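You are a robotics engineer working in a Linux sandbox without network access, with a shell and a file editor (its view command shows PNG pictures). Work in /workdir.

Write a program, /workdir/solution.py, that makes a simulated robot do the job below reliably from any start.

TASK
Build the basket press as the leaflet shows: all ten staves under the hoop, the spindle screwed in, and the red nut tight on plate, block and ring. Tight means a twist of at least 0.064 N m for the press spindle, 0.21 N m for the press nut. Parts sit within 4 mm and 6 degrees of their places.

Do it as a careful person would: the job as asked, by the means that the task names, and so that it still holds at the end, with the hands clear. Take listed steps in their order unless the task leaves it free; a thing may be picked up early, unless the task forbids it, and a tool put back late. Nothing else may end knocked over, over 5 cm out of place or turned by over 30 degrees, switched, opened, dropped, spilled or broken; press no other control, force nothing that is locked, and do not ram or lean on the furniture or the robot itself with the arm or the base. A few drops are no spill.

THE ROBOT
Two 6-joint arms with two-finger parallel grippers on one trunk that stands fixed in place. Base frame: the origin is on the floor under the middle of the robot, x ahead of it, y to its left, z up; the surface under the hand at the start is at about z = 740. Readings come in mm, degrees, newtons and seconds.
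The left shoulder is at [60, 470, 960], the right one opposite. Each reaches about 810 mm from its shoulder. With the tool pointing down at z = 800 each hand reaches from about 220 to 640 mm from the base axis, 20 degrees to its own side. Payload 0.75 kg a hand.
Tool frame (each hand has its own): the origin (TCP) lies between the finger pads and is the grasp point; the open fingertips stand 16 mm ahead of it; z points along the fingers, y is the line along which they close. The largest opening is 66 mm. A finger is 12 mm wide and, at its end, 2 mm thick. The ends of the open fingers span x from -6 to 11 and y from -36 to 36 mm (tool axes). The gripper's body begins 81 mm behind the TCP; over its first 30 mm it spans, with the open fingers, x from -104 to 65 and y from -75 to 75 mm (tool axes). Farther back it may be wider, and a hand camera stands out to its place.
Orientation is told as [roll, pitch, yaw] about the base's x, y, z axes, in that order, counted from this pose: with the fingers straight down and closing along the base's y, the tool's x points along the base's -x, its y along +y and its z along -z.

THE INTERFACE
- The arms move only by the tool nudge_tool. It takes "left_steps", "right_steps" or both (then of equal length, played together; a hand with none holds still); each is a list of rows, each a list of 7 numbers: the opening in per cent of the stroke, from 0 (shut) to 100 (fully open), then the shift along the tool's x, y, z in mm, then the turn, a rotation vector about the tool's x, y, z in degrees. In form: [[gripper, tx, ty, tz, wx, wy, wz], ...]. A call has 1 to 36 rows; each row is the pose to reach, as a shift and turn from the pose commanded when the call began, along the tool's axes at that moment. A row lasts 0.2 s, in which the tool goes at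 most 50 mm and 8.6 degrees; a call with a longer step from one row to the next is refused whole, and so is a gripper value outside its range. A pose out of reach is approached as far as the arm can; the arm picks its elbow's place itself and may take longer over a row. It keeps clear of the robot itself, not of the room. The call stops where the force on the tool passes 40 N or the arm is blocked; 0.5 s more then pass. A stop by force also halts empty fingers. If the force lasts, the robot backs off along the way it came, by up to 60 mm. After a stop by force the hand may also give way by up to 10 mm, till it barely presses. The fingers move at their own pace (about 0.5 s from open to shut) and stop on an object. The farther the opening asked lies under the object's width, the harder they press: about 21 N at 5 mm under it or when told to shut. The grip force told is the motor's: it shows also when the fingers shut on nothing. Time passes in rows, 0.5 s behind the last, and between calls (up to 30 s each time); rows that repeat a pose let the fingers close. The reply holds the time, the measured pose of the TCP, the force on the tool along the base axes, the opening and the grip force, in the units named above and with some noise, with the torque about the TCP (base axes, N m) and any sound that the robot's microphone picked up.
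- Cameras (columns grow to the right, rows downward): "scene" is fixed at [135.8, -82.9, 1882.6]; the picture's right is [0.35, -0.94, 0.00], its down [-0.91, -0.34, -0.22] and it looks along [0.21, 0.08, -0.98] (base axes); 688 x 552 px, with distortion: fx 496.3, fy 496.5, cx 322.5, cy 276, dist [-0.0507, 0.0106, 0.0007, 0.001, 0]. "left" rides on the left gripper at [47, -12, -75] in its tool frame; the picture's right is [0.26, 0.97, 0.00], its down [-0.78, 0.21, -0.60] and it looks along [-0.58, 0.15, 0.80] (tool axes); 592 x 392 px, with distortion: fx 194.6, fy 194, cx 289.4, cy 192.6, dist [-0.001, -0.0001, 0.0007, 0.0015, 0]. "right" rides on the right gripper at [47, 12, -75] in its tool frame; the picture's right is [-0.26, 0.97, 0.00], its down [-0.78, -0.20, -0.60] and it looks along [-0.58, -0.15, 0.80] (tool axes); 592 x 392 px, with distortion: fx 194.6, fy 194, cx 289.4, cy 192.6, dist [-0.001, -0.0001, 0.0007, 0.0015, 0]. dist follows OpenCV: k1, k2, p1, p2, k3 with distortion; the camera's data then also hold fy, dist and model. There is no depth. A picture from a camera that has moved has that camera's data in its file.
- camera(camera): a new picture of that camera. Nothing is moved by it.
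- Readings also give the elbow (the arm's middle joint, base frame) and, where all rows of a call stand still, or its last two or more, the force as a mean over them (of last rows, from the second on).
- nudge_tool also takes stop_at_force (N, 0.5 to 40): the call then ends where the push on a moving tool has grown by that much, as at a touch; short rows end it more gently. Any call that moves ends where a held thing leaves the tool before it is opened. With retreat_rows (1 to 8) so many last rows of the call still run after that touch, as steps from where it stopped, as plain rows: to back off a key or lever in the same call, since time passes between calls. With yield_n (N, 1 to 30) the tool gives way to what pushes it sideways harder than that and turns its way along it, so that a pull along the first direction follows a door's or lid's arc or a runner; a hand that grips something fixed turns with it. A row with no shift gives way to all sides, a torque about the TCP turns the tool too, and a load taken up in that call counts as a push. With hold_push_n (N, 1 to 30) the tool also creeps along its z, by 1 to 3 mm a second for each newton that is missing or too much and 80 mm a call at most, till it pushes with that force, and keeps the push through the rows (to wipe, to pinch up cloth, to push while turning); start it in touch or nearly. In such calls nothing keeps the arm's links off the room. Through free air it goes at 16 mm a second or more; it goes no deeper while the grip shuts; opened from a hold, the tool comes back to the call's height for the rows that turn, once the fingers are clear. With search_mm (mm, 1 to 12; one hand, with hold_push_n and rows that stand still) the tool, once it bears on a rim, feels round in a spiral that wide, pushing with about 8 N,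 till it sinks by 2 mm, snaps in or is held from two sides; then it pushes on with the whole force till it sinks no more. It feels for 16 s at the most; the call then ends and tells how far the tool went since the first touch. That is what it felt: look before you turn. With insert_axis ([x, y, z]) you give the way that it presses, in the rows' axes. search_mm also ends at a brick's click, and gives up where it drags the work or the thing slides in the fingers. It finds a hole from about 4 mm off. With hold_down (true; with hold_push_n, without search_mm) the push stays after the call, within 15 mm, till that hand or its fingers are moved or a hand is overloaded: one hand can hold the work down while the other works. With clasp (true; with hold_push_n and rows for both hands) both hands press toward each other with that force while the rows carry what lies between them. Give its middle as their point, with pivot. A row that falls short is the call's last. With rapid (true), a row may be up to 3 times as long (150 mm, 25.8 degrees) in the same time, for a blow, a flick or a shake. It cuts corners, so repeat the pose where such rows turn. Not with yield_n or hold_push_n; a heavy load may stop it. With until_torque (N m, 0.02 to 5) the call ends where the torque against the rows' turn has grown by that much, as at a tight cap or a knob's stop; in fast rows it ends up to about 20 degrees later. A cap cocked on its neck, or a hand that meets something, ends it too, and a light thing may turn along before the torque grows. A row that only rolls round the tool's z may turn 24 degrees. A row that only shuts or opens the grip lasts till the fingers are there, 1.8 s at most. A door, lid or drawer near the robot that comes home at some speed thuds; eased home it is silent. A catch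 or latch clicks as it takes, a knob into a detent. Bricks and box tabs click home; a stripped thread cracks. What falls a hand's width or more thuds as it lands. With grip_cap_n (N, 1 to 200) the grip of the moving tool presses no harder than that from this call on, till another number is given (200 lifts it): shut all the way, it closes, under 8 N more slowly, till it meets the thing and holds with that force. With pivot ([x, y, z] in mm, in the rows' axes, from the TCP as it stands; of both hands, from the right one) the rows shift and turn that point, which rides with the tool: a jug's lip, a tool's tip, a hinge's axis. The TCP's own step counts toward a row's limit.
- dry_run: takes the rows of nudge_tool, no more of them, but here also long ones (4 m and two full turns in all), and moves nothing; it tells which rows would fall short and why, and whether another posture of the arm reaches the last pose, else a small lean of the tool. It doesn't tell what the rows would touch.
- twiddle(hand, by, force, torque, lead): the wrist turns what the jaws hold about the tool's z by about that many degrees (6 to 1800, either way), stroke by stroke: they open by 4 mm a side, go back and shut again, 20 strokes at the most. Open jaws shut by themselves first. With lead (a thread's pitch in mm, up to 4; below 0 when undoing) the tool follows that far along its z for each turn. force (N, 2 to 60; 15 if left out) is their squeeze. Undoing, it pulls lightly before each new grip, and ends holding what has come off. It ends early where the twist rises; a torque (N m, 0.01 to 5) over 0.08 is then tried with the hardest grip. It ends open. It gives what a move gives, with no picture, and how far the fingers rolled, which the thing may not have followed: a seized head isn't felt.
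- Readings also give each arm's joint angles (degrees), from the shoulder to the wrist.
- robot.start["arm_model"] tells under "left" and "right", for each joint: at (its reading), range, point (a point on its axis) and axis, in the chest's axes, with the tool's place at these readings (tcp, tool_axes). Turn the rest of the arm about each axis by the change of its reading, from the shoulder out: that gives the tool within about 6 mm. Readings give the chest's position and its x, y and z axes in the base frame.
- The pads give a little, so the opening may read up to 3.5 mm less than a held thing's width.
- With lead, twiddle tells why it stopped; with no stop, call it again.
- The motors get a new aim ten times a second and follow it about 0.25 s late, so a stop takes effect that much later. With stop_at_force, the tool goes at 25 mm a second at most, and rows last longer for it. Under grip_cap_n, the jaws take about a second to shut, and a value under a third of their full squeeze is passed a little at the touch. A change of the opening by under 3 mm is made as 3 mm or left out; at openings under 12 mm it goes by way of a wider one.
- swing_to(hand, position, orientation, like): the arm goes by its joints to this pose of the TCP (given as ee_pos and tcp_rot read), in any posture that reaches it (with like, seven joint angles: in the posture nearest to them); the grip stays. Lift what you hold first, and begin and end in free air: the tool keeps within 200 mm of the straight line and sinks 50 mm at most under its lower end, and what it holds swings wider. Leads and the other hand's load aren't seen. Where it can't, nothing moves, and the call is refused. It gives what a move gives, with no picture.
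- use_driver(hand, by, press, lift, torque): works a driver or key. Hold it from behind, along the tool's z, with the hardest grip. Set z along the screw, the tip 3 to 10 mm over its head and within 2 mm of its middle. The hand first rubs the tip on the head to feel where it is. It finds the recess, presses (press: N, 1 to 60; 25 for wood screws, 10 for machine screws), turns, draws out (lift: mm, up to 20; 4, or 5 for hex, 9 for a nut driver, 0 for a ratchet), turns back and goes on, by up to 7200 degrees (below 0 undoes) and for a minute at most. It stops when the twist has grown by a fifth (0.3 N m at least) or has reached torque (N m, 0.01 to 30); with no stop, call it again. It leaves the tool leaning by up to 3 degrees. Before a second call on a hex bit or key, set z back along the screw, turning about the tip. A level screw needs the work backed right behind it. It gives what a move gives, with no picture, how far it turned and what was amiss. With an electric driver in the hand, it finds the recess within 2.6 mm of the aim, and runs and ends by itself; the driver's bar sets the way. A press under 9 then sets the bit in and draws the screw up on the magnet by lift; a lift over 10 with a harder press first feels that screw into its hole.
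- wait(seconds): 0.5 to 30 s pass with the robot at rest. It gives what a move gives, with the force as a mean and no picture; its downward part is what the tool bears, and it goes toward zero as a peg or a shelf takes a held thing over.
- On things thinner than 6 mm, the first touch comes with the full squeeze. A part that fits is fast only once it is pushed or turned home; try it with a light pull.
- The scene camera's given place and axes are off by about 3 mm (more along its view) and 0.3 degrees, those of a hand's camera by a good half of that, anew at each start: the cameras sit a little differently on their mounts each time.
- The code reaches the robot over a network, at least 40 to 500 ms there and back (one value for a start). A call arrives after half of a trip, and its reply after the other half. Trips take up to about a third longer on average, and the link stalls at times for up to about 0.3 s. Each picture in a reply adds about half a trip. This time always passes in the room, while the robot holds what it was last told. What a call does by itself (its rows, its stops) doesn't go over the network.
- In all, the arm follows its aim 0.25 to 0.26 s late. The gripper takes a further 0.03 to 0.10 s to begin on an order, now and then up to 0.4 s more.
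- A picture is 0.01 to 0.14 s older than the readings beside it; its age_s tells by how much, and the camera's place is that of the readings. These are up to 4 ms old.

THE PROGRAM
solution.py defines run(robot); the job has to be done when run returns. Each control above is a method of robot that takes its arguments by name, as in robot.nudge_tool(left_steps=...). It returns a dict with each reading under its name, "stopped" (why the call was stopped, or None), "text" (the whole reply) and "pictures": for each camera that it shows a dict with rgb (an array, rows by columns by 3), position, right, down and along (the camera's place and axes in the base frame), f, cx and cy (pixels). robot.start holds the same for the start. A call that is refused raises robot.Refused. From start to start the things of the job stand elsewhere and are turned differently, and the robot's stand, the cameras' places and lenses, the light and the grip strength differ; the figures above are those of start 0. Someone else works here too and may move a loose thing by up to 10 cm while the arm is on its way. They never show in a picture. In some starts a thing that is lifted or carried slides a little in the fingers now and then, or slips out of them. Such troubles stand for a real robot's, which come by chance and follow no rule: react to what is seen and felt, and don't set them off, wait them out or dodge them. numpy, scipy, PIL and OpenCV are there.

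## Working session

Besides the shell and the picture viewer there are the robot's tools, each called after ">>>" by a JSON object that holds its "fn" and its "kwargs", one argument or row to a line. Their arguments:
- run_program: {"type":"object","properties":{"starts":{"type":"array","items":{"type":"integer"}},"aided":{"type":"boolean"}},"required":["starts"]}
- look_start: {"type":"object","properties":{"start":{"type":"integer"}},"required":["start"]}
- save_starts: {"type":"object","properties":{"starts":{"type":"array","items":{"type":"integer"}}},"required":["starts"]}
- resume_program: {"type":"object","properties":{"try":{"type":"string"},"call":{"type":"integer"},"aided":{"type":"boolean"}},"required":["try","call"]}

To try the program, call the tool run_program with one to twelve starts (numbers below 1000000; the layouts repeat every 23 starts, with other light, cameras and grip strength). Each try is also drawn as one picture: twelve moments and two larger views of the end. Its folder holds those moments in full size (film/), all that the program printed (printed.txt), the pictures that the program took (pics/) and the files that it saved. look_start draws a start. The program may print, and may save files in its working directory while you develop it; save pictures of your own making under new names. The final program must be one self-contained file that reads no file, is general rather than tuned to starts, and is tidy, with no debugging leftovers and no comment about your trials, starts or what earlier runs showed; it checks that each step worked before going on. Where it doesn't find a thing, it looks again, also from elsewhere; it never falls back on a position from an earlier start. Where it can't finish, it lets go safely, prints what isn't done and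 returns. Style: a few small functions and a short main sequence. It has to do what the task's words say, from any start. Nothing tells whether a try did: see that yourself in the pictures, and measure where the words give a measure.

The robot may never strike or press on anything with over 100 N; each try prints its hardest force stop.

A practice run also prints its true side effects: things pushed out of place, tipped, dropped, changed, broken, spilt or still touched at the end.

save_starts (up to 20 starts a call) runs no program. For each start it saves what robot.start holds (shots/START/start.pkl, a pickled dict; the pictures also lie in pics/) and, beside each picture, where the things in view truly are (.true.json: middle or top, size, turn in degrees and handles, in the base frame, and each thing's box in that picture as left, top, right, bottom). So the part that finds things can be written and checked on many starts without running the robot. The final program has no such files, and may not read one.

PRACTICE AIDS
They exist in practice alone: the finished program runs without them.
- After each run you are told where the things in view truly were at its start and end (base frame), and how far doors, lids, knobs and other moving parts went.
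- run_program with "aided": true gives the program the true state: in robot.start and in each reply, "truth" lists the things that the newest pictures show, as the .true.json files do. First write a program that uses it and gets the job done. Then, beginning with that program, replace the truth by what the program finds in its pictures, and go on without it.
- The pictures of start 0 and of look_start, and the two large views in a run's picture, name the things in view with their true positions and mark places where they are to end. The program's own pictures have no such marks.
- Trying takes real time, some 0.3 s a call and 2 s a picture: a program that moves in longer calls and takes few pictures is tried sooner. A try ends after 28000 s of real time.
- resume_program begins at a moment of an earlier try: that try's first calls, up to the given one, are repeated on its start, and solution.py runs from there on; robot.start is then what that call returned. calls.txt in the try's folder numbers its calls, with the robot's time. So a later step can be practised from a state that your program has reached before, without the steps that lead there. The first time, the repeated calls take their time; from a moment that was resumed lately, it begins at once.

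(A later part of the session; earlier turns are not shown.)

```bash
cd /workdir; cat src/g_handle.py
```

```text
# ---------------------------------------------------------------- picking and placing

SEEN = .45                        # the share of a thing's edges that proves it to be there
RIM = circle_points(12, 0, 6)
OFFER = Seat(None, flat(380, 0, 840), {radians(a): 0 for a in (-90, -75, 75, 90)}, 0, (0,))      # held out in the air
OFFSETS = [(0, 0), (0, 0), (1.5, 0), (-.8, 1.3), (-.8, -1.3)]


def shows(views, things):
    """How many pieces of the things' edges lie in these pictures."""
    return sum(len(view.edgelets(things)[0]) for view in views) if things else 0


def sight(cell, eyes, anchor, without=None):
    """New pictures, fitted to the anchor and its parts, and to all else if little of that shows.

    Returns them and the share of the edges found.
    """
    views, loose = [cell.view(eye) for eye in eyes], [eye.link for eye in eyes]
    kit = [t for t in cell.kit(anchor) if t is not without] if anchor else []
    others, count = [t for t in cell.landmarks() if t not in kit and t is not without], shows(views, kit)
    if count < 60 + 40 * (kit[:1] != [cell.the('base')]) and shows(views, others) > 30:
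        refit(views, others, loose)
    if not kit or anchor.kind == 'base' and count < 25:
        return views, 1
    return views, refit(views, kit, loose + [anchor] * (anchor.kind != 'base'))


def watch(cell, arm, eyes, anchor=None):
    """Finds out anew how the held part lies in the fingers and over the anchor."""
    thing, (views, share) = arm.held, sight(cell, eyes, anchor)
    if share < SEEN:
        raise Trouble(f'the place for the {thing.kind} is not where it was')
    if thing.kind != 'spindle':                   # it is too shiny for the near camera to tell its distance
        share = refit(views[:1], [thing], [thing])
        if share < SEEN:
            thing.loosen(10)
            share = refit(views[:1], [thing], [])
        if share < SEEN - .1:
            raise Trouble(f'the {thing.kind} has shifted in the fingers')
    if views[1:]:
        thing.loosen(1 if thing.kind != 'spindle' else .3)
        refit(views[1:], [thing], [thing, arm.link])


def turned(A, B):
    return norm(rotvec(A[:3, :3].T @ B[:3, :3]))


def reach_for(cell, arm, thing, tool, opening):
    """Sets the open fingers at the pose tool in the thing's frame, looking on the way that it is still there."""
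    if not cell.other(arm).held:
        park(cell, cell.other(arm))
    leave(cell, arm)
    arm.grip(opening)
    back, space = approach(cell, arm, thing.pose() @ tool, 45), Space(cell, arm)
    postures = {length: arm.link.solve(shifted(thing.pose() @ tool, length * back)) for length in range(8, 45, 4)}
    back *= next((length for length, q in postures.items() if q is not None and space.gap(q, opening) > 6.5), 45)
    for look in range(3):
        if sight(cell, [arm], thing.parent if isinstance(thing.parent, Thing) else thing)[1] < SEEN:
            raise Trouble(f'the {thing.kind} is not where it was')
        if not look or turned(arm.link.pose(), thing.pose() @ tool) > radians(2.5) and look < 2:
            arm.line(shifted(thing.pose() @ tool, back))
        else:
            break
    for share in (1, .5, 0):
        arm.settle(np.zeros(3), (thing.pose() @ tool)[:3, 3] + share * back, 1.3 if share else .8)


def close_on(arm, grip, name):
    arm.grip(0)
    if abs(arm.width - grip.width + 1) > 3.5:
        raise Trouble(f'the fingers missed the {name}')


def pick(cell, arm, grip, thing, angle):
    """Takes the thing from where it stands, or from the other hand."""
    other, support, tool = cell.other(arm), thing.parent, flat(0, 0, 0, angle) @ grip.tool
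    reach_for(cell, arm, thing, tool, grip.spread)
    miss = inv(arm.link.pose()) @ thing.pose() @ tool
    close_on(arm, grip, thing.kind)
    say('  gripped', arm.width, 'miss', miss[:3, 3], np.degrees(rotvec(miss[:3, :3])))  #dbg
    squared = twist([miss[0, 3], 0, miss[2, 3], 0, rotvec(miss[:3, :3])[1], 0])
    thing.put(squared @ inv(grip.tool), IN_HAND, arm.link, pose(p=(3, 0, 8)))
    arm.held = thing
    if other.held:
        other.held = None
        other.grip(grip.spread + 10)
        park(cell, other)
    elif support and support.kind != 'base':
        support.loosen(.3)
    arm.settle(np.zeros(3), arm.link.pose()[:3, 3] + (thing.depth + 10) * UP, 3)
    thing.depth = 0
    leave(cell, arm)
    refit([cell.view(arm)], [thing], [thing])
    say('  in hand', err(thing.local() @ grip.tool, np.eye(4)), truth(cell, thing))  #dbg


def align(cell, arm, seat, angle, offset, eyes):
    """Brings the held part square over the seat, its foot a little above the mouth."""
    thing = arm.held
    for look in range(5):
        if not look or turned(thing.pose(), seat.pose(0, angle)) > radians(2) and look < 3:
            arm.line(seat.pose(seat.mouth + 7, angle) @ inv(thing.local()))
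        watch(cell, arm, eyes, seat.parent)
        goal = tf(seat.pose(seat.mouth + 5), (*offset, 0))
        miss = norm((goal - thing.pose()[:3, 3]) * [1, 1, .3])
        say('  align', err(thing.pose(), seat.pose(seat.mouth + 5, angle)), truth(cell, thing))  #dbg
        arm.settle(thing.local()[:3, 3], goal)
        if miss < 2.5 and (look > 1 or turned(thing.pose(), seat.pose(0, angle)) < radians(2)):
            return


def descend(arm, goal, mouth):
    """Lowers the held part's foot to the goal, or till it bears on something. Returns the way asked for in vain."""
    foot, owed, sunk = arm.held.local()[:3, 3], 0., 0.
    at = tf(arm.link.pose(), foot)
    while owed < (9 if sunk < 2 else 20) and at[2] > goal[2] + .5:
        step = min(at[2] - goal[2] + 1, 5 if at[2] > mouth - 12 else 12)
        across = (goal - at)[:2] * (at[2] > mouth + 1.5 and owed < 2)
        arm.slide(at, np.r_[across, -step])
        before, at = at, tf(arm.link.pose(), foot)
        sunk = before[2] - at[2]
        owed = max(owed * (sunk < .6 * step) + step - sunk, 0)
        say('  down', at - goal, '%.1f' % owed, arm.force)  #dbg
    return owed


def wiggle(arm, seat, angle, drop):
    """Rocks a part that sticks on its way in. Returns the way asked for in vain, downward."""
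    hand, aim = inv(arm.held.local()), max(seat.height(arm.held) - 10, drop - 2)
    arm.trace([seat.pose(aim, angle + radians(a)) @ hand for a in (0, 1.5, 3, 1, -1, -3, -1, 1, 2, 0, 0)])
    say('  wiggled', err(arm.held.pose(), seat.pose(0, angle)), arm.force)  #dbg
    return max(seat.height(arm.held) - aim, 0)


def push_in(cell, arm, seat, angle, drop, offset, eyes):
    """Works the held part down for as long as it goes. Returns whether it is far enough in to be let go."""
    thing = arm.held
    for _ in range(8):
        owed = descend(arm, tf(seat.pose(drop), (*offset, -2 * (drop == 0))), seat.pose(seat.mouth)[2, 3])
        height = seat.height(thing)
        if height > drop + 4:
            owed = wiggle(arm, seat, angle, drop)
        if not drop + 4 < seat.height(thing) < height - 5:
            break
    arm.link.loosen(3)
    watch(cell, arm, eyes, seat.parent)
    height = seat.height(thing)
    say('  height %.1f owed %.1f' % (height, owed), truth(cell, thing))  #dbg
    arm.shift(.7 * owed * UP)
    return height < max(drop + 3.5, min(seat.mouth - (5.5 if any(offset) else 8), drop + 25))


def start_thread(cell, arm, seat, angle, drop, offset, eyes):
    """Turns the held part into its thread. Returns whether it then holds against a pull."""
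    hand = inv(arm.held.local())
    descend(arm, tf(seat.pose(drop), (*offset, -2)), seat.pose(seat.mouth)[2, 3])
    arm.trace([seat.pose(-5, a) @ hand for a in np.linspace(angle, angle - seat.sweep, 10)[1:]])
    at = arm.link.pose()[:3, 3]
    arm.slide(at, 22 * UP)
    risen = arm.link.pose()[2, 3] - at[2]
    say('  pulled', arm.link.pose()[:3, 3] - at, arm.force, truth(arm.cell, arm.held))  #dbg
    if risen < 10:
        arm.shift(.7 * (risen - 22) * UP)
    return risen < 10


def lower(cell, arm, seat, angle, drop, eyes):
    """Lets the held part down into the seat, trying beside the first place if it won't go in."""
    thing = arm.held
    for offset in OFFSETS:
        align(cell, arm, seat, angle, offset, eyes)
        if (start_thread if seat.sweep else push_in)(cell, arm, seat, angle, drop, offset, eyes):
            return
        arm.slide(thing.pose()[:3, 3], max(seat.mouth + 7 - seat.height(thing), 0) * UP)
        thing.loosen(1)
    raise Trouble(f'the {thing.kind} does not go into its place')


def confirm(cell, thing, seat, angle, eyes):
    """Makes sure in new pictures that the thing is down on the seat."""
    there, play = seat.local @ flat(0, 0, 0, angle), IN_SEAT[thing.kind]
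    thing.put(there, np.add(play, (0, 0, 6, 0, 0, 10 * (thing.kind == 'nut'))) if seat.parent else ON_TABLE, seat.parent)
    views = sight(cell, eyes, seat.parent, thing)[0]
    share = refit(views, [thing], [] if seat.parent else [thing])
    say('  placed', err(thing.pose(), seat.pose(0, angle)), truth(cell, thing))  #dbg
    if share < SEEN or seat.height(thing) > 4.5:
        raise Trouble(f'the {thing.kind} is not in its place')
    if seat.parent:
        found = inv(there) @ thing.local()
        thing.put(there @ flat(*found[:2, 3], 0, heading(found[:, 0])), play, seat.parent)


def best_end(cell, arm, grip, seat):
    """The best way to bring the part to the seat, as it lies in the fingers now."""
    grip = grip._replace(tool=inv(arm.held.local()))
    return roomiest(Space(cell, arm, loaded=False), grip, rated(arm, gives(seat, grip)), np.inf)


def show(cell, arm, grip):
    """Holds the part out in the open for the other hand's camera, which sees how it leans."""
    end = best_end(cell, arm, grip, OFFER._replace(angles=evenly(24)))
    if end.poses:
        travel(cell, arm, arm.link.solve(end.poses[0]))
        arm.held.loosen(2)
        watch(cell, arm, [arm] + post(cell, cell.other(arm), [arm.held]))
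        say('  shown', err(arm.held.local() @ grip.tool, np.eye(4)), truth(cell, arm.held))  #dbg
        park(cell, cell.other(arm))


def place(cell, arm, grip, seat, planned=None):
    """Puts the held part on the seat, lets go, and checks that it stands there."""
    thing, other, eyes = arm.held, cell.other(arm), [arm]
    if thing.kind == 'spindle':
        show(cell, arm, grip)
    planned = best_end(cell, arm, grip, seat).choice or planned
    if planned is None:
        raise Trouble(f'no room to put the {thing.kind} down')
    angle, drop = planned

    def tool(height, turn=0.):
        return seat.pose(height, angle - turn) @ inv(thing.local())

    approach(cell, arm, tool(seat.mouth + HOVER), 12)
    views = sight(cell, eyes, seat.parent)[0]
    refit(views, [thing], [thing] * (thing.kind != 'spindle'))
    if thing.kind != 'stave' or not views[0].in_sight(tf(seat.pose(seat.mouth), RIM), views[0].eye(), []).all():
        arm.line(tool(seat.mouth + HOVER))
        postures = [arm.link.solve(T) for T in (tool(drop), tool(drop, seat.sweep), tool(drop + 50, seat.sweep))]
        eyes += post(cell, other, [thing, seat.parent or thing], [arm.q] + [q for q in postures if q is not None])
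    lower(cell, arm, seat, angle, drop, eyes)
    if thing.kind == 'hoop':
        arm.settle(thing.local()[:3, 3], seat.pose(seat.height(thing))[:3, 3])
    arm.grip(grip.spread)
    arm.held, thing.depth = None, seat.mouth
    thing.put(seat.local @ flat(0, 0, 0, angle - seat.sweep), IN_SEAT[thing.kind], seat.parent)
    leave(cell, arm)
    for neighbour in cell.fitted:
        neighbour.loosen(1 if thing.kind == 'hoop' else .3)
    confirm(cell, thing, seat, angle - seat.sweep, eyes)


# ---------------------------------------------------------------- getting a part to its seat

class Ghost(namedtuple('Ghost', 'kind depth T')):
    """A part as it would stand somewhere."""

    def pose(self):
        return self.T


def pocket(cell, k):
    return Seat(cell.the('base'), POCKETS[k], evenly(2), 18, (0, 5, 9))


def stopovers(cell, kind):
    """Free places where a part can stand for a while."""
    if kind == 'spindle':
        return [Seat(cell.the('holder'), flat(0, 0, 6), evenly(24), 34, (0, 8))]
    if kind == 'stave':
        feet = np.array([thing.pose()[:3, 3] for thing in cell.standing()])
        seats = [Seat(cell.the('rack'), S, evenly(2), 18, (0, 5, 9)) for S in SLOTS]
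        seats += [pocket(cell, k) for k in range(5 if len(cell.fitted) < 5 else 10)]
        return [seat for seat in seats if norm(feet - seat.pose()[:3, 3], axis=1).min() > 15]
    spots = [flat(x, y, TABLE) for y in (0, 70, -70, 140, -140, 250, -250) for x in (360, 300, 420)]
    return [Seat(None, T, evenly(24), 0, (1,)) for T in spots
            if all(t.body.distance(tf(inv(t.pose()) @ T, BODIES[kind].cloud), 30) > 25 for t in cell.standing())]


def next_move(cell, things, seat, grips):
    """A plan for one of the things, and where it ends: on the seat or, if that is too awkward, half way."""
    kind, arms = things[0].kind, [arm for arm in cell.arms if not arm.held]
    plan, end = choose(cell, things, seat, grips, arms), seat
    ideal = choose(cell, [], seat, grips, arms) if plan.cost > 12 else plan
    least = plan.cost - 10
    if len(arms) == 2 and ideal.cost < least:
        if kind == 'spindle':
            first = choose(cell, things, OFFER, PASSING_GRIPS, [cell.other(ideal.arm)])
            return (first, OFFER) if first.cost < least else (plan, seat)
        for stop in islice(stopovers(cell, kind), 12):
            second = choose(cell, [Ghost(kind, stop.mouth, stop.pose())], seat, grips, arms)
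            first = choose(cell, things, stop, grips, arms) if second.cost < least else second
            if max(first.cost, second.cost) < least:
                plan, end, least = first, stop, max(first.cost, second.cost) - 2
    return plan, end


def put_away(cell, arm):
    """Sets down what the hand holds in a free place."""
    thing = arm.held
    grip = Grip(inv(thing.local()), arm.width, min(arm.width + 10, OPEN), 0)
    for seat in stopovers(cell, thing.kind):
        with suppress(Trouble):
            if arm.held and arm.width > 4:
                place(cell, arm, grip, seat)


def recover(cell, thing):
    """After a mishap: frees the hands and makes sure where the thing is."""
    for arm in cell.arms:
        if arm.held:
            put_away(cell, arm)
        if arm.held:
            arm.held.put(flat(*arm.held.pose()[:2, 3], TABLE), ON_TABLE)
            arm.held = None
        if arm.opening == 0:
            arm.grip(arm.width + 10)
        leave(cell, arm)
    support = thing.parent or thing
    if refit(inspect(cell, [thing, support]), cell.kit(support), [support]) < SEEN + .1:
        survey(cell, [support])


def install(cell, kind, seat):
    """Brings a part of that kind onto the seat."""
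    things, grips = [t for t in cell.things if t.kind == kind and t not in cell.fitted], GRIPS[kind]
    for _ in range(8):
        plan, end = next_move(cell, things, seat, grips)
        if plan.arm is None:
            raise Trouble(f'neither hand can bring the {kind} to its place')
        say('plan', kind, describe(plan), 'to', 'seat' if end is seat else end.pose()[:3, 3], now(cell))  #dbg
        thing = plan.take.choice[0]
        try:
            pick(cell, plan.arm, plan.grip, *plan.take.choice)
            things = [thing]
            if end is OFFER:
                travel(cell, plan.arm, plan.arm.link.solve(plan.give.poses[0]))
            else:
                place(cell, plan.arm, plan.grip, end, plan.give.choice)
            if end is seat:
                return cell.fitted.append(thing)
        except Trouble as trouble:
            print(f'Trying again: {trouble}.')
            say('TROUBLE', trouble, now(cell))  #dbg
            grips = [grip for grip in grips if grip is not plan.grip]
            with suppress(Trouble):
                recover(cell, thing)
    raise Trouble(f'the {kind} is not in its place')
```

```bash
cd /workdir; cat src/d_robot.py src/e_plan.py
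```

```text
# ---------------------------------------------------------------- the robot

OPEN = 66.
NOWHERE = flat(5000, 0, TABLE)


class Trouble(Exception):
    """A step did not go as planned."""


def sag(side, q):
    """How far each joint hangs off its command, and the half width of its friction band around that."""
    middle = radians(gravity_load(side, q) * [0, .79, .52, 4.3, 3.3, 8])
    return middle, radians([.16, .27, .38, .18, .3, .18]) + [0, .5 * abs(middle[1]), 0, 0, 0, 0]


class Arm:
    """Commands one arm so that its soft joints come to rest at the readings that are wanted."""

    def __init__(self, cell, side):
        self.cell, self.side, self.held, self.opening = cell, side, None, OPEN
        start = cell.robot.start
        self.link = Linkage(cell.belief, side, np.zeros(6))
        self.read(start)
        self.mount = inv(self.told(start)) @ camera_pose(start['pictures'][side])
        self.camera = Frame(cell.belief)
        self.camera.put(self.mount, (1, 1, 1.5, .12, .12, .12), self.link)
        self.guess_aim()

    @property
    def q(self):
        return self.link.q

    def told(self, reply):
        turn = Rotation.from_euler('xyz', reply[self.side + '_tcp_rot'], degrees=True)
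        return pose(turn.as_matrix() @ DOWNWARD, reply[self.side + '_ee_pos'])

    def read(self, reply):
        """Takes in the readings; the tool's pose sharpens the rounded joint angles."""
        q = radians(np.delete(reply[self.side + '_joint angles'], 2)) * JOINT_SIGN[self.side]
        T, F = self.told(reply), fk(self.side, q)
        weight = np.r_[[1 / 130] * 3, 1, 1, 1]
        A, miss = jacobian(self.side, q) * weight[:, None], np.r_[T[:3, 3] - F[:3, 3], rotvec(T[:3, :3] @ F[:3, :3].T)]
        self.link.note(q + np.linalg.solve(A.T @ A + np.eye(6), A.T @ (miss * weight)))
        self.width, self.force = reply[self.side + '_gripper_width'], np.array(reply[self.side + '_contact_force'])
        self.torque = reply[self.side + '_wrist_torque']

    def guess_aim(self):
        self.aim, self.play = self.q - sag(self.side, self.q)[0], np.zeros(6)

    def send(self, poses, **options):
        """Commands these poses in turn."""
        for i in range(0, len(poses), 36):
            rows = [inv(fk(self.side, self.aim)) @ T for T in poses[i:i + 36]]
            rows = [[self.opening / OPEN * 100, *T[:3, 3].tolist(), *np.degrees(rotvec(T[:3, :3])).round(5).tolist()]
                    for T in rows]
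            stopped = self.cell.nudge(**{self.side + '_steps': rows}, **options)
            aim = ik(self.side, poses[i + len(rows) - 1])
            if stopped or aim is None:
                self.guess_aim()
                raise Trouble(f'the {self.side} arm stopped: {stopped or "out of reach"}')
            self.aim = aim

    def grip(self, opening, **options):
        self.opening = min(opening, OPEN)
        self.send([fk(self.side, self.aim)] * 3, **options)

    def shift(self, by):
        """Shifts the command alone, to take back a push."""
        if norm(by) > 2:
            self.send([shifted(fk(self.side, self.aim), by)])

    def follow(self, path):
        """Passes these joint readings, each joint led by its friction in the way that it moves."""
        before, play, poses = self.q, self.play, [fk(self.side, self.aim)]
        for last, q in zip([before, *path], path):
            middle, band = sag(self.side, q)
            play = np.clip(play + 10 * (q - last), -band, band)
            A, B = poses[-1], fk(self.side, q - middle + play)
            n = int(max(norm(B[:3, 3] - A[:3, 3]) / 45, norm(rotvec(A[:3, :3].T @ B[:3, :3])) / .14)) + 1
            poses += [blend(A, B, (i + 1) / n) for i in range(n)]
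        self.send(poses[1:])
        self.play = np.where(abs(self.q - before) > .008, play, np.clip(self.aim + middle - self.q, -band, band))

    def trace(self, poses):
        """Takes the tool through these true poses."""
        path = [self.link.solve(T) for T in poses]
        if any(q is None for q in path):
            raise Trouble(f'a place is out of the {self.side} arm\'s reach')
        self.follow(path)

    def line(self, T, step=10):
        A = self.link.pose()
        n = int(max(norm(T[:3, 3] - A[:3, 3]) / step, norm(rotvec(A[:3, :3].T @ T[:3, :3])) / .06)) + 1
        self.trace([blend(A, T, (i + 1) / n) for i in range(n)])

    def slide(self, point, shift):
        """Moves a point that rides with the hand by a small shift, without turning the command."""
        before, aim, play, rng = self.q, self.aim, self.play, np.random.default_rng(0)
        effect = jacobian(self.side, before, point)[:3]
        cause, band = np.linalg.inv(jacobian(self.side, aim))[:, :3], sag(self.side, before)[1]
        poses, gone = [fk(self.side, aim)], np.zeros(3)
        for move in np.linspace(gone, shift, int(norm(shift) / 3) + 3)[1:]:
            best = want = move - gone
            for spread in (6, 3, 1.5, .7, .3, .1):
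                shifts = np.r_[[best, 0 * best], best + rng.normal(size=(300, 3)) * spread]
                led = shifts @ cause.T + play
                result = (led - np.clip(led, -band, band)) @ effect.T
                i = ((((result - want) * [1, 1, .4]) ** 2).sum(1) + .002 * ((shifts - want) ** 2).sum(1)).argmin()
                best = shifts[i]
            gone, play = gone + result[i], np.clip(led[i], -band, band)
            poses.append(shifted(poses[-1], best))
        self.send(poses[1:])
        moved, led = self.q - before, self.aim - aim
        self.play = np.where((abs(moved) > .0015) & (moved * led > 0), np.sign(moved) * band,
                             np.clip(self.play + led - moved, -band, band))

    def settle(self, point, goal, tolerance=.5):
        """Brings a point, given in the tool's frame, to the goal, going by the readings."""
        for _ in range(3):
            at = tf(self.link.pose(), point)
            if norm((goal - at) * [1, 1, .4]) > tolerance:
                self.slide(at, goal - at)


class Cell:
    """The robot, the things on its table, and what is known about them."""

    def __init__(self, robot):
        self.robot, self.belief, self.things, self.fitted, self.fences = robot, Belief(), [], [], []
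        self.arms = [Arm(self, side) for side in SHOULDER]
        self.overhead = Frame(self.belief)
        self.overhead.put(camera_pose(robot.start['pictures']['scene']), (2.5, 2.5, 5, .25, .25, .25))

    def other(self, arm):
        return self.arms[arm is self.arms[0]]

    def add(self, kind, parent=None, local=NOWHERE, depth=0.):
        """A new thing: far away until it is found, or in its place in a parent."""
        thing = Thing(self.belief, kind)
        thing.put(local, np.multiply(IN_SEAT[kind], .5), parent)
        thing.depth = depth
        self.things.append(thing)
        return thing

    def the(self, kind):
        return next(thing for thing in self.things if thing.kind == kind)

    def kit(self, thing):
        return [thing] + [t for t in self.things if t.parent is thing]

    def standing(self):
        return [t for t in self.things if not isinstance(t.parent, Linkage)]

    def landmarks(self):
        return [t for t in self.standing() if t.kind != 'leaflet']

    def nudge(self, **arguments):
        reply = self.robot.nudge_tool(**arguments)
        for arm in self.arms:
            arm.read(reply)
        return reply['stopped']

    def view(self, arm=None, picture=None):
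        """A new picture from that arm's camera, or from the scene camera."""
        if picture is None:
            name = arm.side if arm else 'scene'
            picture = self.robot.camera(camera=name)['pictures'][name]
            q = ik(arm.side, camera_pose(picture) @ inv(arm.mount)) if arm else None
            if q is not None and abs(q - arm.q).max() < .1:
                arm.link.note(q)
        return View(picture, arm.camera if arm else self.overhead, self.things, {a.link: (a.q, a.width) for a in self.arms})
# ---------------------------------------------------------------- free space

ROOMY = 18.                       # the least gap kept while swinging
REST = {side: ik(side, pose(leaning(0, 0), (270, y, 1090))) for side, y in (('left', 400), ('right', -400))}


def joint_path(stops):
    """Even steps through these joint readings, none of which takes the hand much over 30 mm."""
    reached = np.cumsum([0, *norm(np.diff(stops, axis=0) * [650, 650, 500, 260, 300, 230], axis=1) + 1e-6])
    at = np.linspace(0, reached[-1], int(reached[-1] / 30) + 2)[1:]
    return np.array([np.interp(at, reached, angles) for angles in np.transpose(stops)]).T


class Space:
    """What one arm has to keep clear of: things, fences, and the other arm as it stands or in the postures given."""

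    def __init__(self, cell, arm, postures=None, without=(), loaded=True):
        self.arm, other = arm, cell.other(arm)
        solids = [(t.body, t.pose(), 0) for t in cell.things if t is not arm.held and t not in without]
        solids += [(b, T, 0) for b, T in cell.fences]
        for q in [other.q] if postures is None else postures:
            solids += [(b, T, 12) for b, T in arm_bodies(other.side, q, other.opening, other.link.pose(q))]
        self.solids = [(b, inv(T), tf(T, b.cloud), pad) for b, T, pad in solids]
        self.centres = np.array([tf(T, b.middle) for b, T, _ in solids])
        self.radii = np.array([b.radius + pad for b, _, pad in solids])
        self.load = [(arm.held.body, arm.held.local())] if arm.held and loaded else []

    def gap(self, q, opening, gap=ROOMY):
        """The least gap at these joint readings, up to the one given."""
        tool = self.arm.link.pose(q)
        for body, T in arm_bodies(self.arm.side, q, opening, tool) + [(b, tool @ T) for b, T in self.load]:
            cloud, back = tf(T, body.cloud), inv(T)
            gap = min(gap, cloud[:, 2].min() - TABLE)
            for i in np.flatnonzero(norm(self.centres - tf(T, body.middle), axis=1) < self.radii + body.radius + gap):
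                other, to_other, points, pad = self.solids[i]
                gap = min(other.distance(tf(to_other, cloud), gap + pad), body.distance(tf(back, points), gap + pad)) - pad
        return gap

    def way_out(self, T, opening, shortest=36):
        """The straight shift that takes the hand from T into the open with most room to spare, or None."""
        q = self.arm.link.solve(T)
        if q is None:
            return None
        floor, home = min(self.gap(q, opening) - .7, 4), heading(SHOULDER[self.arm.side] - T[:3, 3])
        ways = [UP, -T[:3, 2]] + [rot(2, home + radians(a)) @ rot(1, radians(t)) @ UP
                                  for t, a in product((25, 55, 80), (0, 50, -50, 100, -100, 180))]
        best, least = None, np.inf
        for k, way in enumerate(ways):
            cost = 60. * (k > 1)
            for length in (6, 12, 24, 36, 50, 65, 80, 100, 120, 145):
                q = self.arm.link.solve(shifted(T, length * way))
                gap = -np.inf if q is None else self.gap(q, opening)
                cost += (ROOMY - gap) ** 2 + 10
                if gap < floor or cost > least:
                    break
                total = cost + 20 * (ROOMY - gap) ** 2
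                if gap > 9 and length >= shortest and total < least:
                    best, least = length * way, total
        return best

    def crowding(self, path, floor, limit):
        """What a path costs for its length and for gaps that don't grow from floor at its ends up to 40 mm."""
        cost = len(path) / 4
        for i, q in enumerate(path):
            need = min(floor + 4 * min(i, len(path) - 1 - i), 40)
            gap = self.gap(q, self.arm.width, need)
            cost += (need - gap) ** 2 / max(gap, 1)
            if gap < min(floor, 4) or cost > limit:
                return np.inf
        return cost

    def route(self, a, b):
        """Joint readings that lead through free air from a to b, or None."""
        floor = min(self.gap(q, self.arm.width) for q in (a, b)) - 1.5
        raised, rest = np.array([0, -1., 0, 0, 0, 0]), REST[self.arm.side]
        best, least = None, np.inf
        for via, (i, j) in product(([], [rest]), sorted(product((0, .15, .35), repeat=2), key=sum)):
            path = joint_path([a, a + i * raised, *via, b + j * raised, b])
            cost = self.crowding(path, floor, least)
            best, least = (path, cost) if cost < least else (best, least)
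            if least < len(path) / 4 + 2:
                break
        return best


# ---------------------------------------------------------------- grips

Grip = namedtuple('Grip', 'tool width spread cost')


def pinch(azimuth, tilt, low, level, y=0.):
    """Tool pose whose finger ends reach down to low and lie squarely on the part's axis at the height level."""
    slope, rise, R = np.tan(abs(tilt)) + 1e-6, level - low, leaning(azimuth, tilt)
    behind, ahead = min(rise * slope, 14), np.clip(min(rise / slope, 14 / cos(tilt) - rise * slope), 0, 14)
    forward = np.copysign(1, tilt) * np.array([cos(azimuth), sin(azimuth), 0])
    return pose(R, (0, y, low) - forward * (ahead - behind) / 2 - R @ (PAD[int(tilt >= 0)], 0, TIP))


def family(width, spread, low, level, cost=0., azimuth=0, y=0., tilts=range(-60, 81, 10)):
    """Grips that differ in tilt; a positive tilt keeps the camera under the fingers, where it sees the part."""
    return [Grip(pinch(radians(azimuth), radians(t), low, level, y), width, spread, cost + ((t - 20) / 25) ** 2 + 2 * (t < 0))
            for t in tilts]


GRIPS = {
    'stave': [g for low, level, cost in ((78, 89, 0), (86, 93, 1), (90, 95, 3))
              for g in family(10, 20, low, level, cost) + family(28, 36, low, level, cost + 1, 90)]
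    + [g for azimuth in (72, 108) for g in family(29.5, 38, 82, 90, 20, azimuth, tilts=range(40, 81, 10))],
    'hoop': [g for y in (60.3, -60.3) for g in family(16, 26, 3, 15, y=y)],
    'spindle': family(13.4, 30, 118, 132, tilts=range(0, 81, 10)),
    'plate': family(41.6, 56, 62, 75) + family(41.6, 56, 73, 81, 1),
    'block': family(52, OPEN, 5, 13),
    'ring': family(36, 50, 3, 7),
    'nut': [g for a in range(-40, 41, 20) for g in family(30, 44, 5, 14, (a / 40) ** 2, a, tilts=range(-20, 71, 10))],
}
PASSING_GRIPS = family(13.4, 30, 58, 68, -6, tilts=(70, 80))      # these leave the spindle's top to the other hand
SYMMETRY = {'stave': 2, 'nut': 2}


def evenly(count):
    """Angles round the circle, each at no cost."""
    return {2 * pi * i / count: 0 for i in range(count)}


# ---------------------------------------------------------------- choosing hand and grip

class Seat(namedtuple('Seat', 'parent local angles mouth drops sweep', defaults=[0])):
    """A place for a part, at local on parent or on the table, that takes it at any of the angles (at their cost).

    The part meets it from the height mouth on, may be let go at one of the heights drops,
    and is given a first clockwise sweep if it is to be screwed.
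    """

    def pose(self, height=0., angle=0.):
        return (self.parent.pose() if self.parent else np.eye(4)) @ self.local @ flat(0, 0, height, angle)

    def height(self, thing):
        return (inv(self.pose()) @ thing.pose())[2, 3]


End = namedtuple('End', 'cost choice poses')
Plan = namedtuple('Plan', 'cost arm grip take give')
CLEAR_RAY = rot(1, radians(-13)) @ UP      # where a hand camera looks past its fingers
HOVER = 14.                       # how high over the mouth a part arrives


def strain(q):
    """How awkward a posture is: elbow nearly straight, wrist nearly straight, or a joint near its stop."""
    if q is None or (q < JOINT_LOW).any() or (q > JOINT_HIGH).any():
        return np.inf
    near = np.maximum(radians(20) - np.minimum(q - JOINT_LOW, JOINT_HIGH - q), 0)
    return (near ** 3).sum() / radians(8) ** 3 + (q[3] / radians(70)) ** 2


def cramp(gap):
    return np.inf if gap < 1.2 else (max(0, 7 - gap) / 2) ** 2


def takes(things, grip):
    for thing in things:
        T = thing.pose()
        for angle in evenly(SYMMETRY.get(thing.kind, 24)):
            tool = T @ flat(0, 0, 0, angle) @ grip.tool
            yield End(0, (thing, angle), [tool, shifted(tool, (thing.depth + 8) * UP)])


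def gives(seat, grip):
    T = seat.pose()
    for (angle, cost), drop in product(seat.angles.items(), seat.drops):
        swept = [(drop, angle - share * seat.sweep) for share in (.25, .5, .75, 1) if seat.sweep]
        poses = [T @ flat(0, 0, *stage) @ grip.tool for stage in [(drop, angle), (seat.mouth + HOVER, angle), *swept]]
        yield End(cost + (drop - seat.drops[0]) / 5, (angle, drop), poses)


def rated(arm, ends):
    """The ends within reach, with their strain added, the easiest first."""
    bias = inv(arm.link.pose(REST[arm.side])) @ fk(arm.side, REST[arm.side])
    ends = [e._replace(cost=e.cost + max(strain(ik(arm.side, T @ bias)) for T in e.poses)) for e in ends]
    return sorted((e for e in ends if e.cost < np.inf), key=lambda e: e.cost)


def roomiest(space, grip, ends, limit):
    """Of rated ends the best once the gaps count too; its cost is infinite if none stays under limit."""
    best = End(np.inf, None, [])
    for end in ends:
        if end.cost >= min(limit, best.cost):
            break
        postures = [space.arm.link.solve(T) for T in end.poses]
        if all(q is not None for q in postures):
            cost = end.cost + cramp(min(space.gap(q, grip.spread) for q in postures))
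            if cost < min(limit, best.cost) and space.way_out(end.poses[0], grip.spread) is not None:
                best = end._replace(cost=cost)
    return best


def choose(cell, things, seat, grips, arms):
    """The best plan to take one of the things and put it on the seat. Either may be left out."""
    free, options = [End(0, None, [])], []
    for arm, grip in product(arms, grips):
        giving = rated(arm, gives(seat, grip)) if seat else free
        taking = giving and (rated(arm, takes(things, grip)) if things else free)
        if taking:
            options.append(Plan(grip.cost + taking[0].cost + giving[0].cost, arm, grip, taking, giving))
    best, spaces = Plan(60., None, None, None, None), {}
    for arm in arms:
        other = cell.other(arm)
        parked = [REST[other.side]]
        spaces[arm] = Space(cell, arm, None if other.held else parked), Space(cell, arm, parked, things)
    for bound, arm, grip, taking, giving in sorted(options, key=lambda plan: plan.cost):
        if bound >= best.cost:
            break
        room = best.cost - grip.cost
        give = roomiest(spaces[arm][1], grip, giving, room - taking[0].cost) if seat else free[0]
        take = roomiest(spaces[arm][0], grip, taking, room - give.cost) if things else free[0]
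        if take.cost + give.cost < room:
            best = Plan(grip.cost + take.cost + give.cost, arm, grip, take, give)
    return best


def viewpoints(space, target, distances, rolls=(0,)):
    """Easy postures in the open from which the arm's camera looks at the target."""
    arm = space.arm
    for turn, tilt, distance, roll in product(range(-45, 46, 15), (15, 35, 55, 70), distances, rolls):
        R = leaning(heading(target - SHOULDER[arm.side]) + radians(turn), radians(tilt), radians(roll))
        q = arm.link.solve(pose(R, target - R @ (distance * CLEAR_RAY + arm.mount[:3, 3])))
        if strain(q) < 6 and space.gap(q, OPEN, 30) > 29:
            yield q


def vantage(cell, arm, things, postures=None):
    """The posture in which the arm's camera sees most edges of the things, or None."""
    view = cell.view(arm, cell.robot.start['pictures'][arm.side])

    def seen(q):
        view.stances[arm.link] = q, OPEN
        return sum(np.sqrt(len(view.visible(thing, view.eye(), view.occluders())[0])) for thing in things)

    target = tf(things[0].pose(), things[0].body.middle)
    return max(viewpoints(Space(cell, arm, postures), target, (200, 260, 340, 450)), key=seen, default=None)
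```

```bash
cd /workdir; cat src/e_travel.py src/f_survey.py src/h_screw.py src/i_main.py
```

```text
# ---------------------------------------------------------------- moving through free air

def leave(cell, arm):
    """Draws the hand out into the open, unless it is there."""
    space, T = Space(cell, arm), arm.link.pose()
    if space.gap(arm.q, arm.width) < ROOMY - 5:
        out = space.way_out(T, arm.width)
        say('  leave', arm.side, out)  #dbg
        if out is None:
            arm.slide(T[:3, 3], 45 * UP)
        else:
            arm.line(shifted(T, out), 15)


def travel(cell, arm, q):
    if abs(q - arm.q).max() > .04:
        leave(cell, arm)
        path = Space(cell, arm).route(arm.q, q)
        if path is None:
            raise Trouble(f'no free way for the {arm.side} arm')
        arm.follow(path)


def park(cell, arm):
    travel(cell, arm, REST[arm.side])
    if not arm.held and arm.opening < OPEN:
        arm.grip(OPEN)


def approach(cell, arm, T, shortest):
    """Swings the hand to where a straight move leads to T. Returns the direction back from there."""
    out = Space(cell, arm).way_out(T, arm.width, shortest)
    say('  approach', arm.side, out)  #dbg
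    if out is None:
        raise Trouble(f'no room for the {arm.side} hand')
    travel(cell, arm, arm.link.solve(shifted(T, out)))
    return unit(out)


def post(cell, arm, things, postures=None):
    """Sends a free hand to where it can watch the things, clear of the other arm's postures. Returns it in a list."""
    q = None if arm.held else vantage(cell, arm, things, postures)
    if q is None or Space(cell, arm).route(arm.q, q) is None:
        return []
    travel(cell, arm, q)
    return [arm]


def inspect(cell, things):
    """A close picture of the things, in a list, from the nearest free hand that can get one."""
    for arm in cell.arms:
        park(cell, arm)
    for arm in sorted(cell.arms, key=lambda arm: norm(things[0].pose()[:3, 3] - SHOULDER[arm.side])):
        if post(cell, arm, things):
            return [cell.view(arm)]
    return []
# ---------------------------------------------------------------- finding things

MESH = 2.                         # mm per cell of the maps
BENCH = (130, 898), (-700, 596)
YAWS = {'base': range(-18, 18, 6), 'leaflet': range(-8, 9, 2), 'rack': range(0, 180, 3), 'nut': range(0, 180, 8),
        'holder': range(0, 90, 10)}
STATIONS = [[(350, 360, -5, -8), (450, 360, 22, -8), (450, 100, 22, -8), (350, 100, -5, -8)],     # x, y, tilt, azimuth
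            [(300, 230, -15, -8), (540, 420, 45, 0), (540, 220, 45, -8), (480, 40, 38, -25)]]
UNSEEN = Body(box((200, 900), (-700, 900), (TABLE, 915))), np.eye(4)
NEXT_WORKPLACE = Body(box((150, 900), (440, 1200), (TABLE, 860)), box((150, 900), (700, 1200), (TABLE, 960)))


def plan_edges(parts):
    """The level edges that show from above, by height: places and doubled directions, as complex numbers."""
    eye, out = np.array([0, 0, 1e5]), {}
    lines = [tf(T, line) for body, T in parts for solid in body.solids for line in solid.edges(tf(inv(T), eye))]
    for a, b in (pair for line in lines for pair in pairwise(line) if abs(pair[0][2] - pair[1][2]) < .1):
        n = int(norm(b - a) / MESH) + 1
        points = a + (np.arange(n)[:, None] + .5) / n * (b - a)
        hidden = np.any([s.hides(tf(inv(T), eye), tf(inv(T), points), -.6) for body, T in parts for s in body.solids], axis=0)
        for x, y, z in points[~hidden]:
            out.setdefault(round(z / 4) * 4, []).append((x + 1j * y, norm(b - a) / n * np.exp(2j * heading(b - a))))
    return {z: np.array(edges).T for z, edges in out.items()}


def edge_map(view, X, Y, z):
    """The picture's edges laid onto the plane at that height, as doubled directions."""
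    uv = view.project(np.dstack([X, Y, np.full_like(X, TABLE + z)]), view.eye())
    image = np.log(view.sample(uv).clip(0) + 12)
    slope = cv2.Sobel(image, -1, 1, 0) - 1j * cv2.Sobel(image, -1, 0, 1)
    return ((slope ** 2).sum(2) / ((abs(slope) ** 2).sum(2) + .25) * view.inside(uv)).astype(np.complex64)


def match_map(edges, spectra, yaw, slack):
    """How well the edges, turned by yaw, match all pictures at each place, give or take slack."""
    total, stencils, size = sum(abs(d).sum() for _, d in edges.values()), {}, 2 * int(slack / MESH) + 1
    for z, (places, directions) in edges.items():
        stencil, at = np.zeros_like(spectra[0][z]), np.round(places * np.exp(1j * yaw) / MESH)
        np.add.at(stencil, (at.real.astype(int), at.imag.astype(int)), directions * np.exp(2j * yaw) / total)
        stencils[z] = fft2(stencil).conj()
    matches = (ifft2(sum(spectrum[z] * stencils[z] for z in edges)).real.clip(0) for spectrum in spectra)
    return cv2.blur(sum(cv2.dilate(m, np.ones((size, size))) ** 2 for m in matches), (size // 2 | 1,) * 2)


def candidates(cell, thing, views, slack):
    """Places on the table where the thing may stand, the likeliest first."""
    kit = cell.kit(thing)
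    edges = plan_edges([(thing.body, np.eye(4))] + [(t.body, t.local()) for t in kit[1:]])
    X, Y = np.meshgrid(*[np.arange(*span, MESH) for span in BENCH], indexing='ij')
    spectra = [{z: fft2(edge_map(view, X, Y, z)) for z in edges} for view in views]
    score, turned = np.zeros_like(X), np.zeros_like(X)
    for yaw in radians(YAWS.get(thing.kind, [0])):
        match = match_map(edges, spectra, yaw, slack)
        turned[match > score], score = yaw, np.maximum(score, match)
    ground = np.c_[X.ravel(), Y.ravel(), np.full(X.size, TABLE + 3)]
    for other in (t for t in cell.things if t not in kit and t.parent is None):
        points = tf(inv(other.pose()), ground)
        score[np.min([s.distance(points) for s in other.body.solids], axis=0).reshape(X.shape) < 8] = 0
    while score.max() > 0:
        best = np.unravel_index(score.argmax(), score.shape)
        yield flat(X[best], Y[best], TABLE, turned[best])
        score[np.hypot(X - X[best], Y - Y[best]) < 25] = 0


def find(cell, thing, views):
    """Looks for a thing that stands on the table. Returns whether it is there."""
    belief, slack, trials = cell.belief, 24 if thing.kind == 'base' else 8, []
    sigma = (slack * .7, 25 if thing.kind == 'leaflet' else slack * .7, .2, .1, .1, 4)
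    x, P = belief.x, belief.P
    for T in islice(candidates(cell, thing, views, slack), 4):
        belief.x, belief.P = x, P
        thing.put(T, sigma)
        trials.append((fit_all(views, cell.kit(thing), .55), T, belief.x, belief.P))
        if trials[-1][0] > .8:
            break
    say('  find', thing.kind, [(round(float(t[0]), 2), t[1][:2, 3].tolist()) for t in trials])  #dbg
    for share, T, *state in sorted(trials, key=lambda trial: -trial[0])[:2]:
        thing.put(T, sigma)
        belief.x, belief.P = state
        if thing.kind == 'leaflet' and share > .3:      # an obstacle only: its shape is too rough to learn from
            T, belief.x, belief.P = thing.pose(), x, P
            thing.put(T, ON_TABLE)
            return True
        if share > .6 or share > .3 and refit(inspect(cell, cell.kit(thing)), cell.kit(thing), [thing]) > .5:
            return True
    belief.x, belief.P = x, P
    thing.put(NOWHERE, sigma)
    return False


def scan(cell, stations):
    """Pictures of the table: one from above with the arms out of the way, and one from each hand at each station."""
    for arm in sorted(cell.arms, key=lambda arm: -abs(arm.link.pose()[1, 3])):
        park(cell, arm)
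    views = [cell.view()]
    for arm in (arm for arm in cell.arms if not arm.held):
        side = np.sign(SHOULDER[arm.side][1])
        for x, y, tilt, azimuth in stations:
            q = arm.link.solve(pose(leaning(side * radians(azimuth), radians(tilt)), (x, side * y, 985)))
            if q is not None:
                travel(cell, arm, q)
                views.append(cell.view(arm))
        park(cell, arm)
    return views


def survey(cell, things):
    """Finds these things, wherever they stand. Till then the arms keep above all that may be on the table."""
    views = []
    cell.fences.append(UNSEEN)
    try:
        for stations in STATIONS:
            views += scan(cell, stations)
            things = [thing for thing in things if not find(cell, thing, views)]
            if not things:
                return
    finally:
        cell.fences.pop()
    raise Trouble('not found: ' + ', '.join(thing.kind for thing in things))


def calibrate(cell, arm):
    """Looks at the base from those postures in which the hand's place is least sure."""
    postures = list(viewpoints(Space(cell, arm), cell.the('base').pose()[:3, 3], [330], (0, 60, -60, 120, -120)))
    for _ in range(4):
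        say('  doubt', np.percentile([arm.link.doubt(q) for q in postures], [0, 50, 100]), len(postures))  #dbg
        travel(cell, arm, max(postures, key=arm.link.doubt))
        before = arm.link.pose()  #dbg
        refit([cell.view(arm)], cell.landmarks(), [arm.link])
        say('  calibrated', np.degrees(arm.q), err(arm.link.pose(), before))  #dbg
    park(cell, arm)


def find_parts(cell):
    things = [cell.add(kind) for kind in ('base', 'leaflet', 'rack', 'hoop', 'plate', 'nut', 'holder', 'block', 'ring')]
    for slot in SLOTS:
        cell.add('stave', cell.the('rack'), slot, 18)
    cell.add('spindle', cell.the('holder'), flat(0, 0, 6), 34)
    survey(cell, things)
    base = cell.the('base')
    cell.fences += [(NEXT_WORKPLACE, flat(0, base.pose()[1, 3], 0)), (leaflet_body(900), cell.the('leaflet').pose())]
    for arm in cell.arms:
        calibrate(cell, arm)
# ---------------------------------------------------------------- screwing

PITCH = 2.
SPINDLE_TWIST = .064                                  # N m
NUT_PUSH = 16.                                        # N on a wing: with the joints' friction taken off, well over .21 N m
SPINDLE_HOME, NUT_HOME = FLOOR - 10, FLOOR + 120      # heights of their feet over the table when tight
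CRANK, WING = 38., 17.5                               # where a finger pushes on a wing: radius and height
FIRST, LAST = radians(275), radians(45)               # bearings between which a stroke on the nut runs


def axle_seat(cell, height, mouth=0, drops=(0,), sweep=0):
    return Seat(cell.the('base'), flat(0, 0, FLOOR + height), evenly(24), mouth, drops, radians(sweep))


def height_of(cell, thing):
    return (inv(cell.the('base').pose()) @ thing.pose())[2, 3]


def widest_stroke(cell, spindle):
    """Hand, grip and directions of the fingers (falling) for the longest stroke on the spindle."""
    best = (-np.inf,)
    for arm in cell.arms:
        space, ahead = Space(cell, arm, [REST[cell.other(arm).side]]), heading(spindle.pose()[:3, 3] - SHOULDER[arm.side])
        for grip in GRIPS['spindle']:
            run = []
            for angle in ahead + radians(np.arange(90, -91, -5)):
                q = arm.link.solve(flat(*spindle.pose()[:3, 3], angle) @ grip.tool)
                run = run[-20:] + [angle] if strain(q) < 12 and space.gap(q, grip.spread, 6) > 5 else []
                if len(run) - grip.cost / 2 > best[0] and (
                        not run or space.way_out(flat(*spindle.pose()[:3, 3], run[len(run) // 2]) @ grip.tool, grip.spread, 45) is not None):
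                    best = len(run) - grip.cost / 2, arm, grip, run
    if len(best[3]) < 7:
        raise Trouble('neither hand can turn the spindle')
    return best[1:]


def screw_spindle(cell, spindle):
    """Turns the spindle stroke by stroke till it is down and the jaws slip on it."""
    arm, grip, angles = widest_stroke(cell, spindle)
    say('strokes', arm.side, len(angles) * 5 - 5, describe(Plan(0, arm, grip, None, None)), now(cell))  #dbg
    base, middle, top = cell.the('base'), angles[len(angles) // 2], height_of(cell, spindle)
    angles, turns, twists = np.linspace(angles[0], angles[-1], len(angles) // 3 + 1), 0., []

    def tool(angle):
        return flat(*tf(base.pose(), (0, 0, max(top - PITCH * turns, SPINDLE_HOME))), angle) @ grip.tool

    def direction():
        return middle + (heading((arm.link.pose() @ inv(grip.tool))[:, 0]) - middle + pi) % (2 * pi) - pi

    reach_for(cell, arm, spindle, inv(spindle.pose()) @ tool(middle), grip.spread)
    while turns < 4 or turns < 6.2 and min(twists[-2:]) < np.median(twists) + SPINDLE_TWIST:
        arm.trace([tool(angle) for angle in angles[::-1] if angle > direction()] or [tool(angles[0])])
        arm.settle(np.zeros(3), tool(angles[0])[:3, 3], 2.5)
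        close_on(arm, grip, 'spindle')
        first = direction()
        arm.trace([tool(angle) for angle in angles[1:]])
        turns += (first - direction()) / (2 * pi)
        twists.append(arm.torque[2])
        say('  stroke %.2f' % turns, arm.width, arm.force, arm.torque, truth(cell, spindle))  #dbg
        arm.grip(grip.spread)
    arm.trace([tool(angle) for angle in angles[::-1] if angle < middle] + [tool(middle)])
    leave(cell, arm)
    confirm(cell, spindle, axle_seat(cell, SPINDLE_HOME - FLOOR), 0, [arm])


class Crank(namedtuple('Crank', 'arm ahead tilt')):
    """A way to push the nut's wings round with shut fingers. Bearings count from the direction ahead."""

    def tool(self, nut, bearing, lift=0.):
        azimuth = self.ahead + np.interp(bearing, (LAST, FIRST), radians([-22, 28]))
        at = nut.pose()[:3, 3] + rot(2, self.ahead + bearing) @ (CRANK, 0, lift)
        return pose(p=at) @ pinch(azimuth, self.tilt + self.tilt / 8 * cos(bearing), 0, WING)

    def bearing(self, nut):
        """Where the fingers cross the height of the wings."""
        tool = self.arm.link.pose()
        at = tf(tool @ inv(pinch(heading(tool[:, 2]), np.arccos(-tool[2, 2]), 0, WING)), np.zeros(3))
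        return (heading(at - nut.pose()[:3, 3]) - self.ahead) % (2 * pi)


def best_crank(cell, nut):
    best, least = None, np.inf
    for arm in cell.arms:
        space = Space(cell, arm, [REST[cell.other(arm).side]], [nut])
        for turn, tilt in product(range(-30, 31, 10), range(15, 66, 5)):
            crank = Crank(arm, heading(nut.pose()[:3, 3] - SHOULDER[arm.side]) + radians(turn), radians(tilt))
            postures = [arm.link.solve(crank.tool(nut, b, lift)) for b in np.linspace(LAST, FIRST, 9) for lift in (-12, 42)]
            cost = max(map(strain, postures)) + ((tilt - 25) / 8) ** 2
            if cost < least and min(space.gap(q, 0, 5) for q in postures[::2]) > 3:
                best, least = crank, cost
    if best is None:
        raise Trouble('neither hand can turn the nut')
    return best


def push_wing(crank, nut, bearings):
    """Pushes on step by step, and straight ahead where the nut holds the fingers back. Returns whether it is tight."""
    arm = crank.arm
    for bearing in bearings:
        arm.trace([crank.tool(nut, bearing + radians(a)) for a in (7.5, 0)])
        for _ in range(12):
            onward = -rot(2, crank.ahead + crank.bearing(nut))[:, 1]
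            say('  push %.0f lag %.0f %.1f' % (np.degrees(bearing), np.degrees(crank.bearing(nut) - bearing), -arm.force @ onward), truth(arm.cell, nut))  #dbg
            if crank.bearing(nut) < bearing + radians(20):
                break
            if -arm.force @ onward > NUT_PUSH:
                return True
            arm.shift(7 * onward)
    return False


def screw_nut(cell, nut):
    """Pushes the nut's wings round, half a turn a stroke, till it is tight."""
    crank, base = best_crank(cell, nut), cell.the('base')
    arm, steps = crank.arm, np.arange(LAST, FIRST, radians(15))[::-1]
    say('crank', arm.side, np.degrees(crank[1:]), now(cell))  #dbg
    park(cell, cell.other(arm))
    leave(cell, arm)
    arm.grip(0)
    approach(cell, arm, crank.tool(nut, LAST, 42), 6)
    arm.line(crank.tool(nut, LAST, 42))
    for _ in range(24):
        if refit(sight(cell, [arm], base, nut)[0], [nut], []) < SEEN:
            raise Trouble('the nut is not where it was')
        entry = FIRST - (FIRST - radians(40) + crank.ahead - heading(nut.pose()[:, 0])) % pi
        height, bearings = height_of(cell, nut) - NUT_HOME, steps[steps < entry - .05]
        say('  entry %.0f height %.1f' % (np.degrees(entry), height), truth(cell, nut))  #dbg
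        arm.trace([crank.tool(nut, b, 42) for b in np.linspace(LAST, entry, 9)] + [crank.tool(nut, entry, h) for h in (28, 14, 0)])
        if height > 3.5:
            arm.trace([crank.tool(nut, b) for b in bearings[:-1]])
        tight = push_wing(crank, nut, bearings[-1:] if height > 3.5 else bearings)
        finger = crank.bearing(nut)
        arm.trace([crank.tool(nut, min(finger + .25, FIRST), h) for h in (0, 14, 28, 42)])
        yaw = crank.ahead + finger - radians(18) - heading(base.pose()[:, 0])
        nut.put(flat(0, 0, NUT_HOME + max(height - PITCH / 2, 0), yaw), (.3, .3, 1, .2, .2, 12), base)
        if tight:
            break
    if not tight:
        raise Trouble('the nut is not tight')
    confirm(cell, nut, axle_seat(cell, NUT_HOME - FLOOR), yaw, [arm])
# ---------------------------------------------------------------- the job

def set_staves(cell, pockets):
    """Fills these pockets in the order that leaves most room for the last ones."""
    staves = [t for t in cell.things if t.kind == 'stave' and t not in cell.fitted]
    order, left = [], list(pockets)
    left = [k for k in left if all(norm(t.local()[:3, 3] - POCKETS[k][:3, 3]) > 9 for t in cell.fitted)]  #dbg

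    def cost_as_last(k):
        fences = cell.fences
        cell.fences = fences + [(BODIES['stave'], pocket(cell, j).pose()) for j in left if j != k]
        costs = [choose(cell, [], pocket(cell, k), GRIPS['stave'], [arm]).cost + 12 * far[arm] for arm in cell.arms]
        cell.fences = fences
        return min(costs)

    far = {arm: choose(cell, staves, None, GRIPS['stave'], [arm]).cost > 20 for arm in cell.arms}
    while left:
        order.insert(0, min(left, key=cost_as_last))
        left.remove(order[0])
    for k in order:
        say('POCKET', k, mark(cell))  #dbg
        install(cell, 'stave', pocket(cell, k))


def hoop_seat(cell):
    return Seat(cell.the('base'), flat(0, 0, FLOOR + 85, radians(-72)), evenly(10), 15, (2, 5, 8))


def centre_hoop(cell):
    """The staves have play in their pockets; shifts the hoop to the middle if they lean."""
    hoop = cell.the('hoop')
    for _ in range(3):
        if norm(hoop.local()[:2, 3]) < 2.6:
            return
        _, arm, grip, take, _ = choose(cell, [hoop], None, GRIPS['hoop'], cell.arms)
        if arm is None:
            break
        reach_for(cell, arm, hoop, flat(0, 0, 0, take.choice[1]) @ grip.tool, grip.spread)
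        close_on(arm, grip, 'hoop')
        arm.settle(np.zeros(3), arm.link.pose()[:3, 3] + hoop_seat(cell).pose()[:3, 3] - hoop.pose()[:3, 3])
        arm.grip(grip.spread)
        leave(cell, arm)
        for thing in cell.fitted:
            thing.loosen(1)
        confirm(cell, hoop, hoop_seat(cell), 0, [arm] + post(cell, cell.other(arm), [hoop]))
    if norm(hoop.local()[:2, 3]) > 4:
        print('The hoop may sit too far off the middle.')


STEPS = {
    'finding the parts': find_parts,
    'the first five staves': lambda cell: set_staves(cell, range(5)),
    'the other five staves': lambda cell: set_staves(cell, range(5, 10)),
    'the hoop': lambda cell: install(cell, 'hoop', hoop_seat(cell)),
    'centring the hoop': centre_hoop,
    'starting the spindle': lambda cell: install(cell, 'spindle', axle_seat(cell, -1, 1, (0,), 70)),
    'screwing the spindle in': lambda cell: screw_spindle(cell, cell.the('spindle')),
    'the plate': lambda cell: install(cell, 'plate', axle_seat(cell, 0, 136, (3, 12, 20, 28, 36))),
    'the block': lambda cell: install(cell, 'block', axle_seat(cell, 88, 48, (3, 10, 18))),
    'the ring': lambda cell: install(cell, 'ring', axle_seat(cell, 110, 26, (3, 8))),
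    'starting the nut': lambda cell: install(cell, 'nut', axle_seat(cell, 132.5, 3.5, (0,), 45)),
    'tightening the nut': lambda cell: screw_nut(cell, cell.the('nut')),
}


def stand_down(cell):
    for arm in cell.arms:
        leave(cell, arm)
    for arm in cell.arms:
        park(cell, arm)


def run(robot):
    cell, undone = Cell(robot), list(STEPS)
    cell, undone = resumed(cell, undone)  #dbg
    try:
        while undone:
            say('STEP', undone[0], mark(cell, undone))  #dbg
            STEPS[undone[0]](cell)
            undone.pop(0)
    except Trouble as trouble:
        print(f'Stopped: {trouble}.')
    stand_down(cell)
    print('Not done: ' + ', '.join(undone) if undone else 'The press is built.')
```

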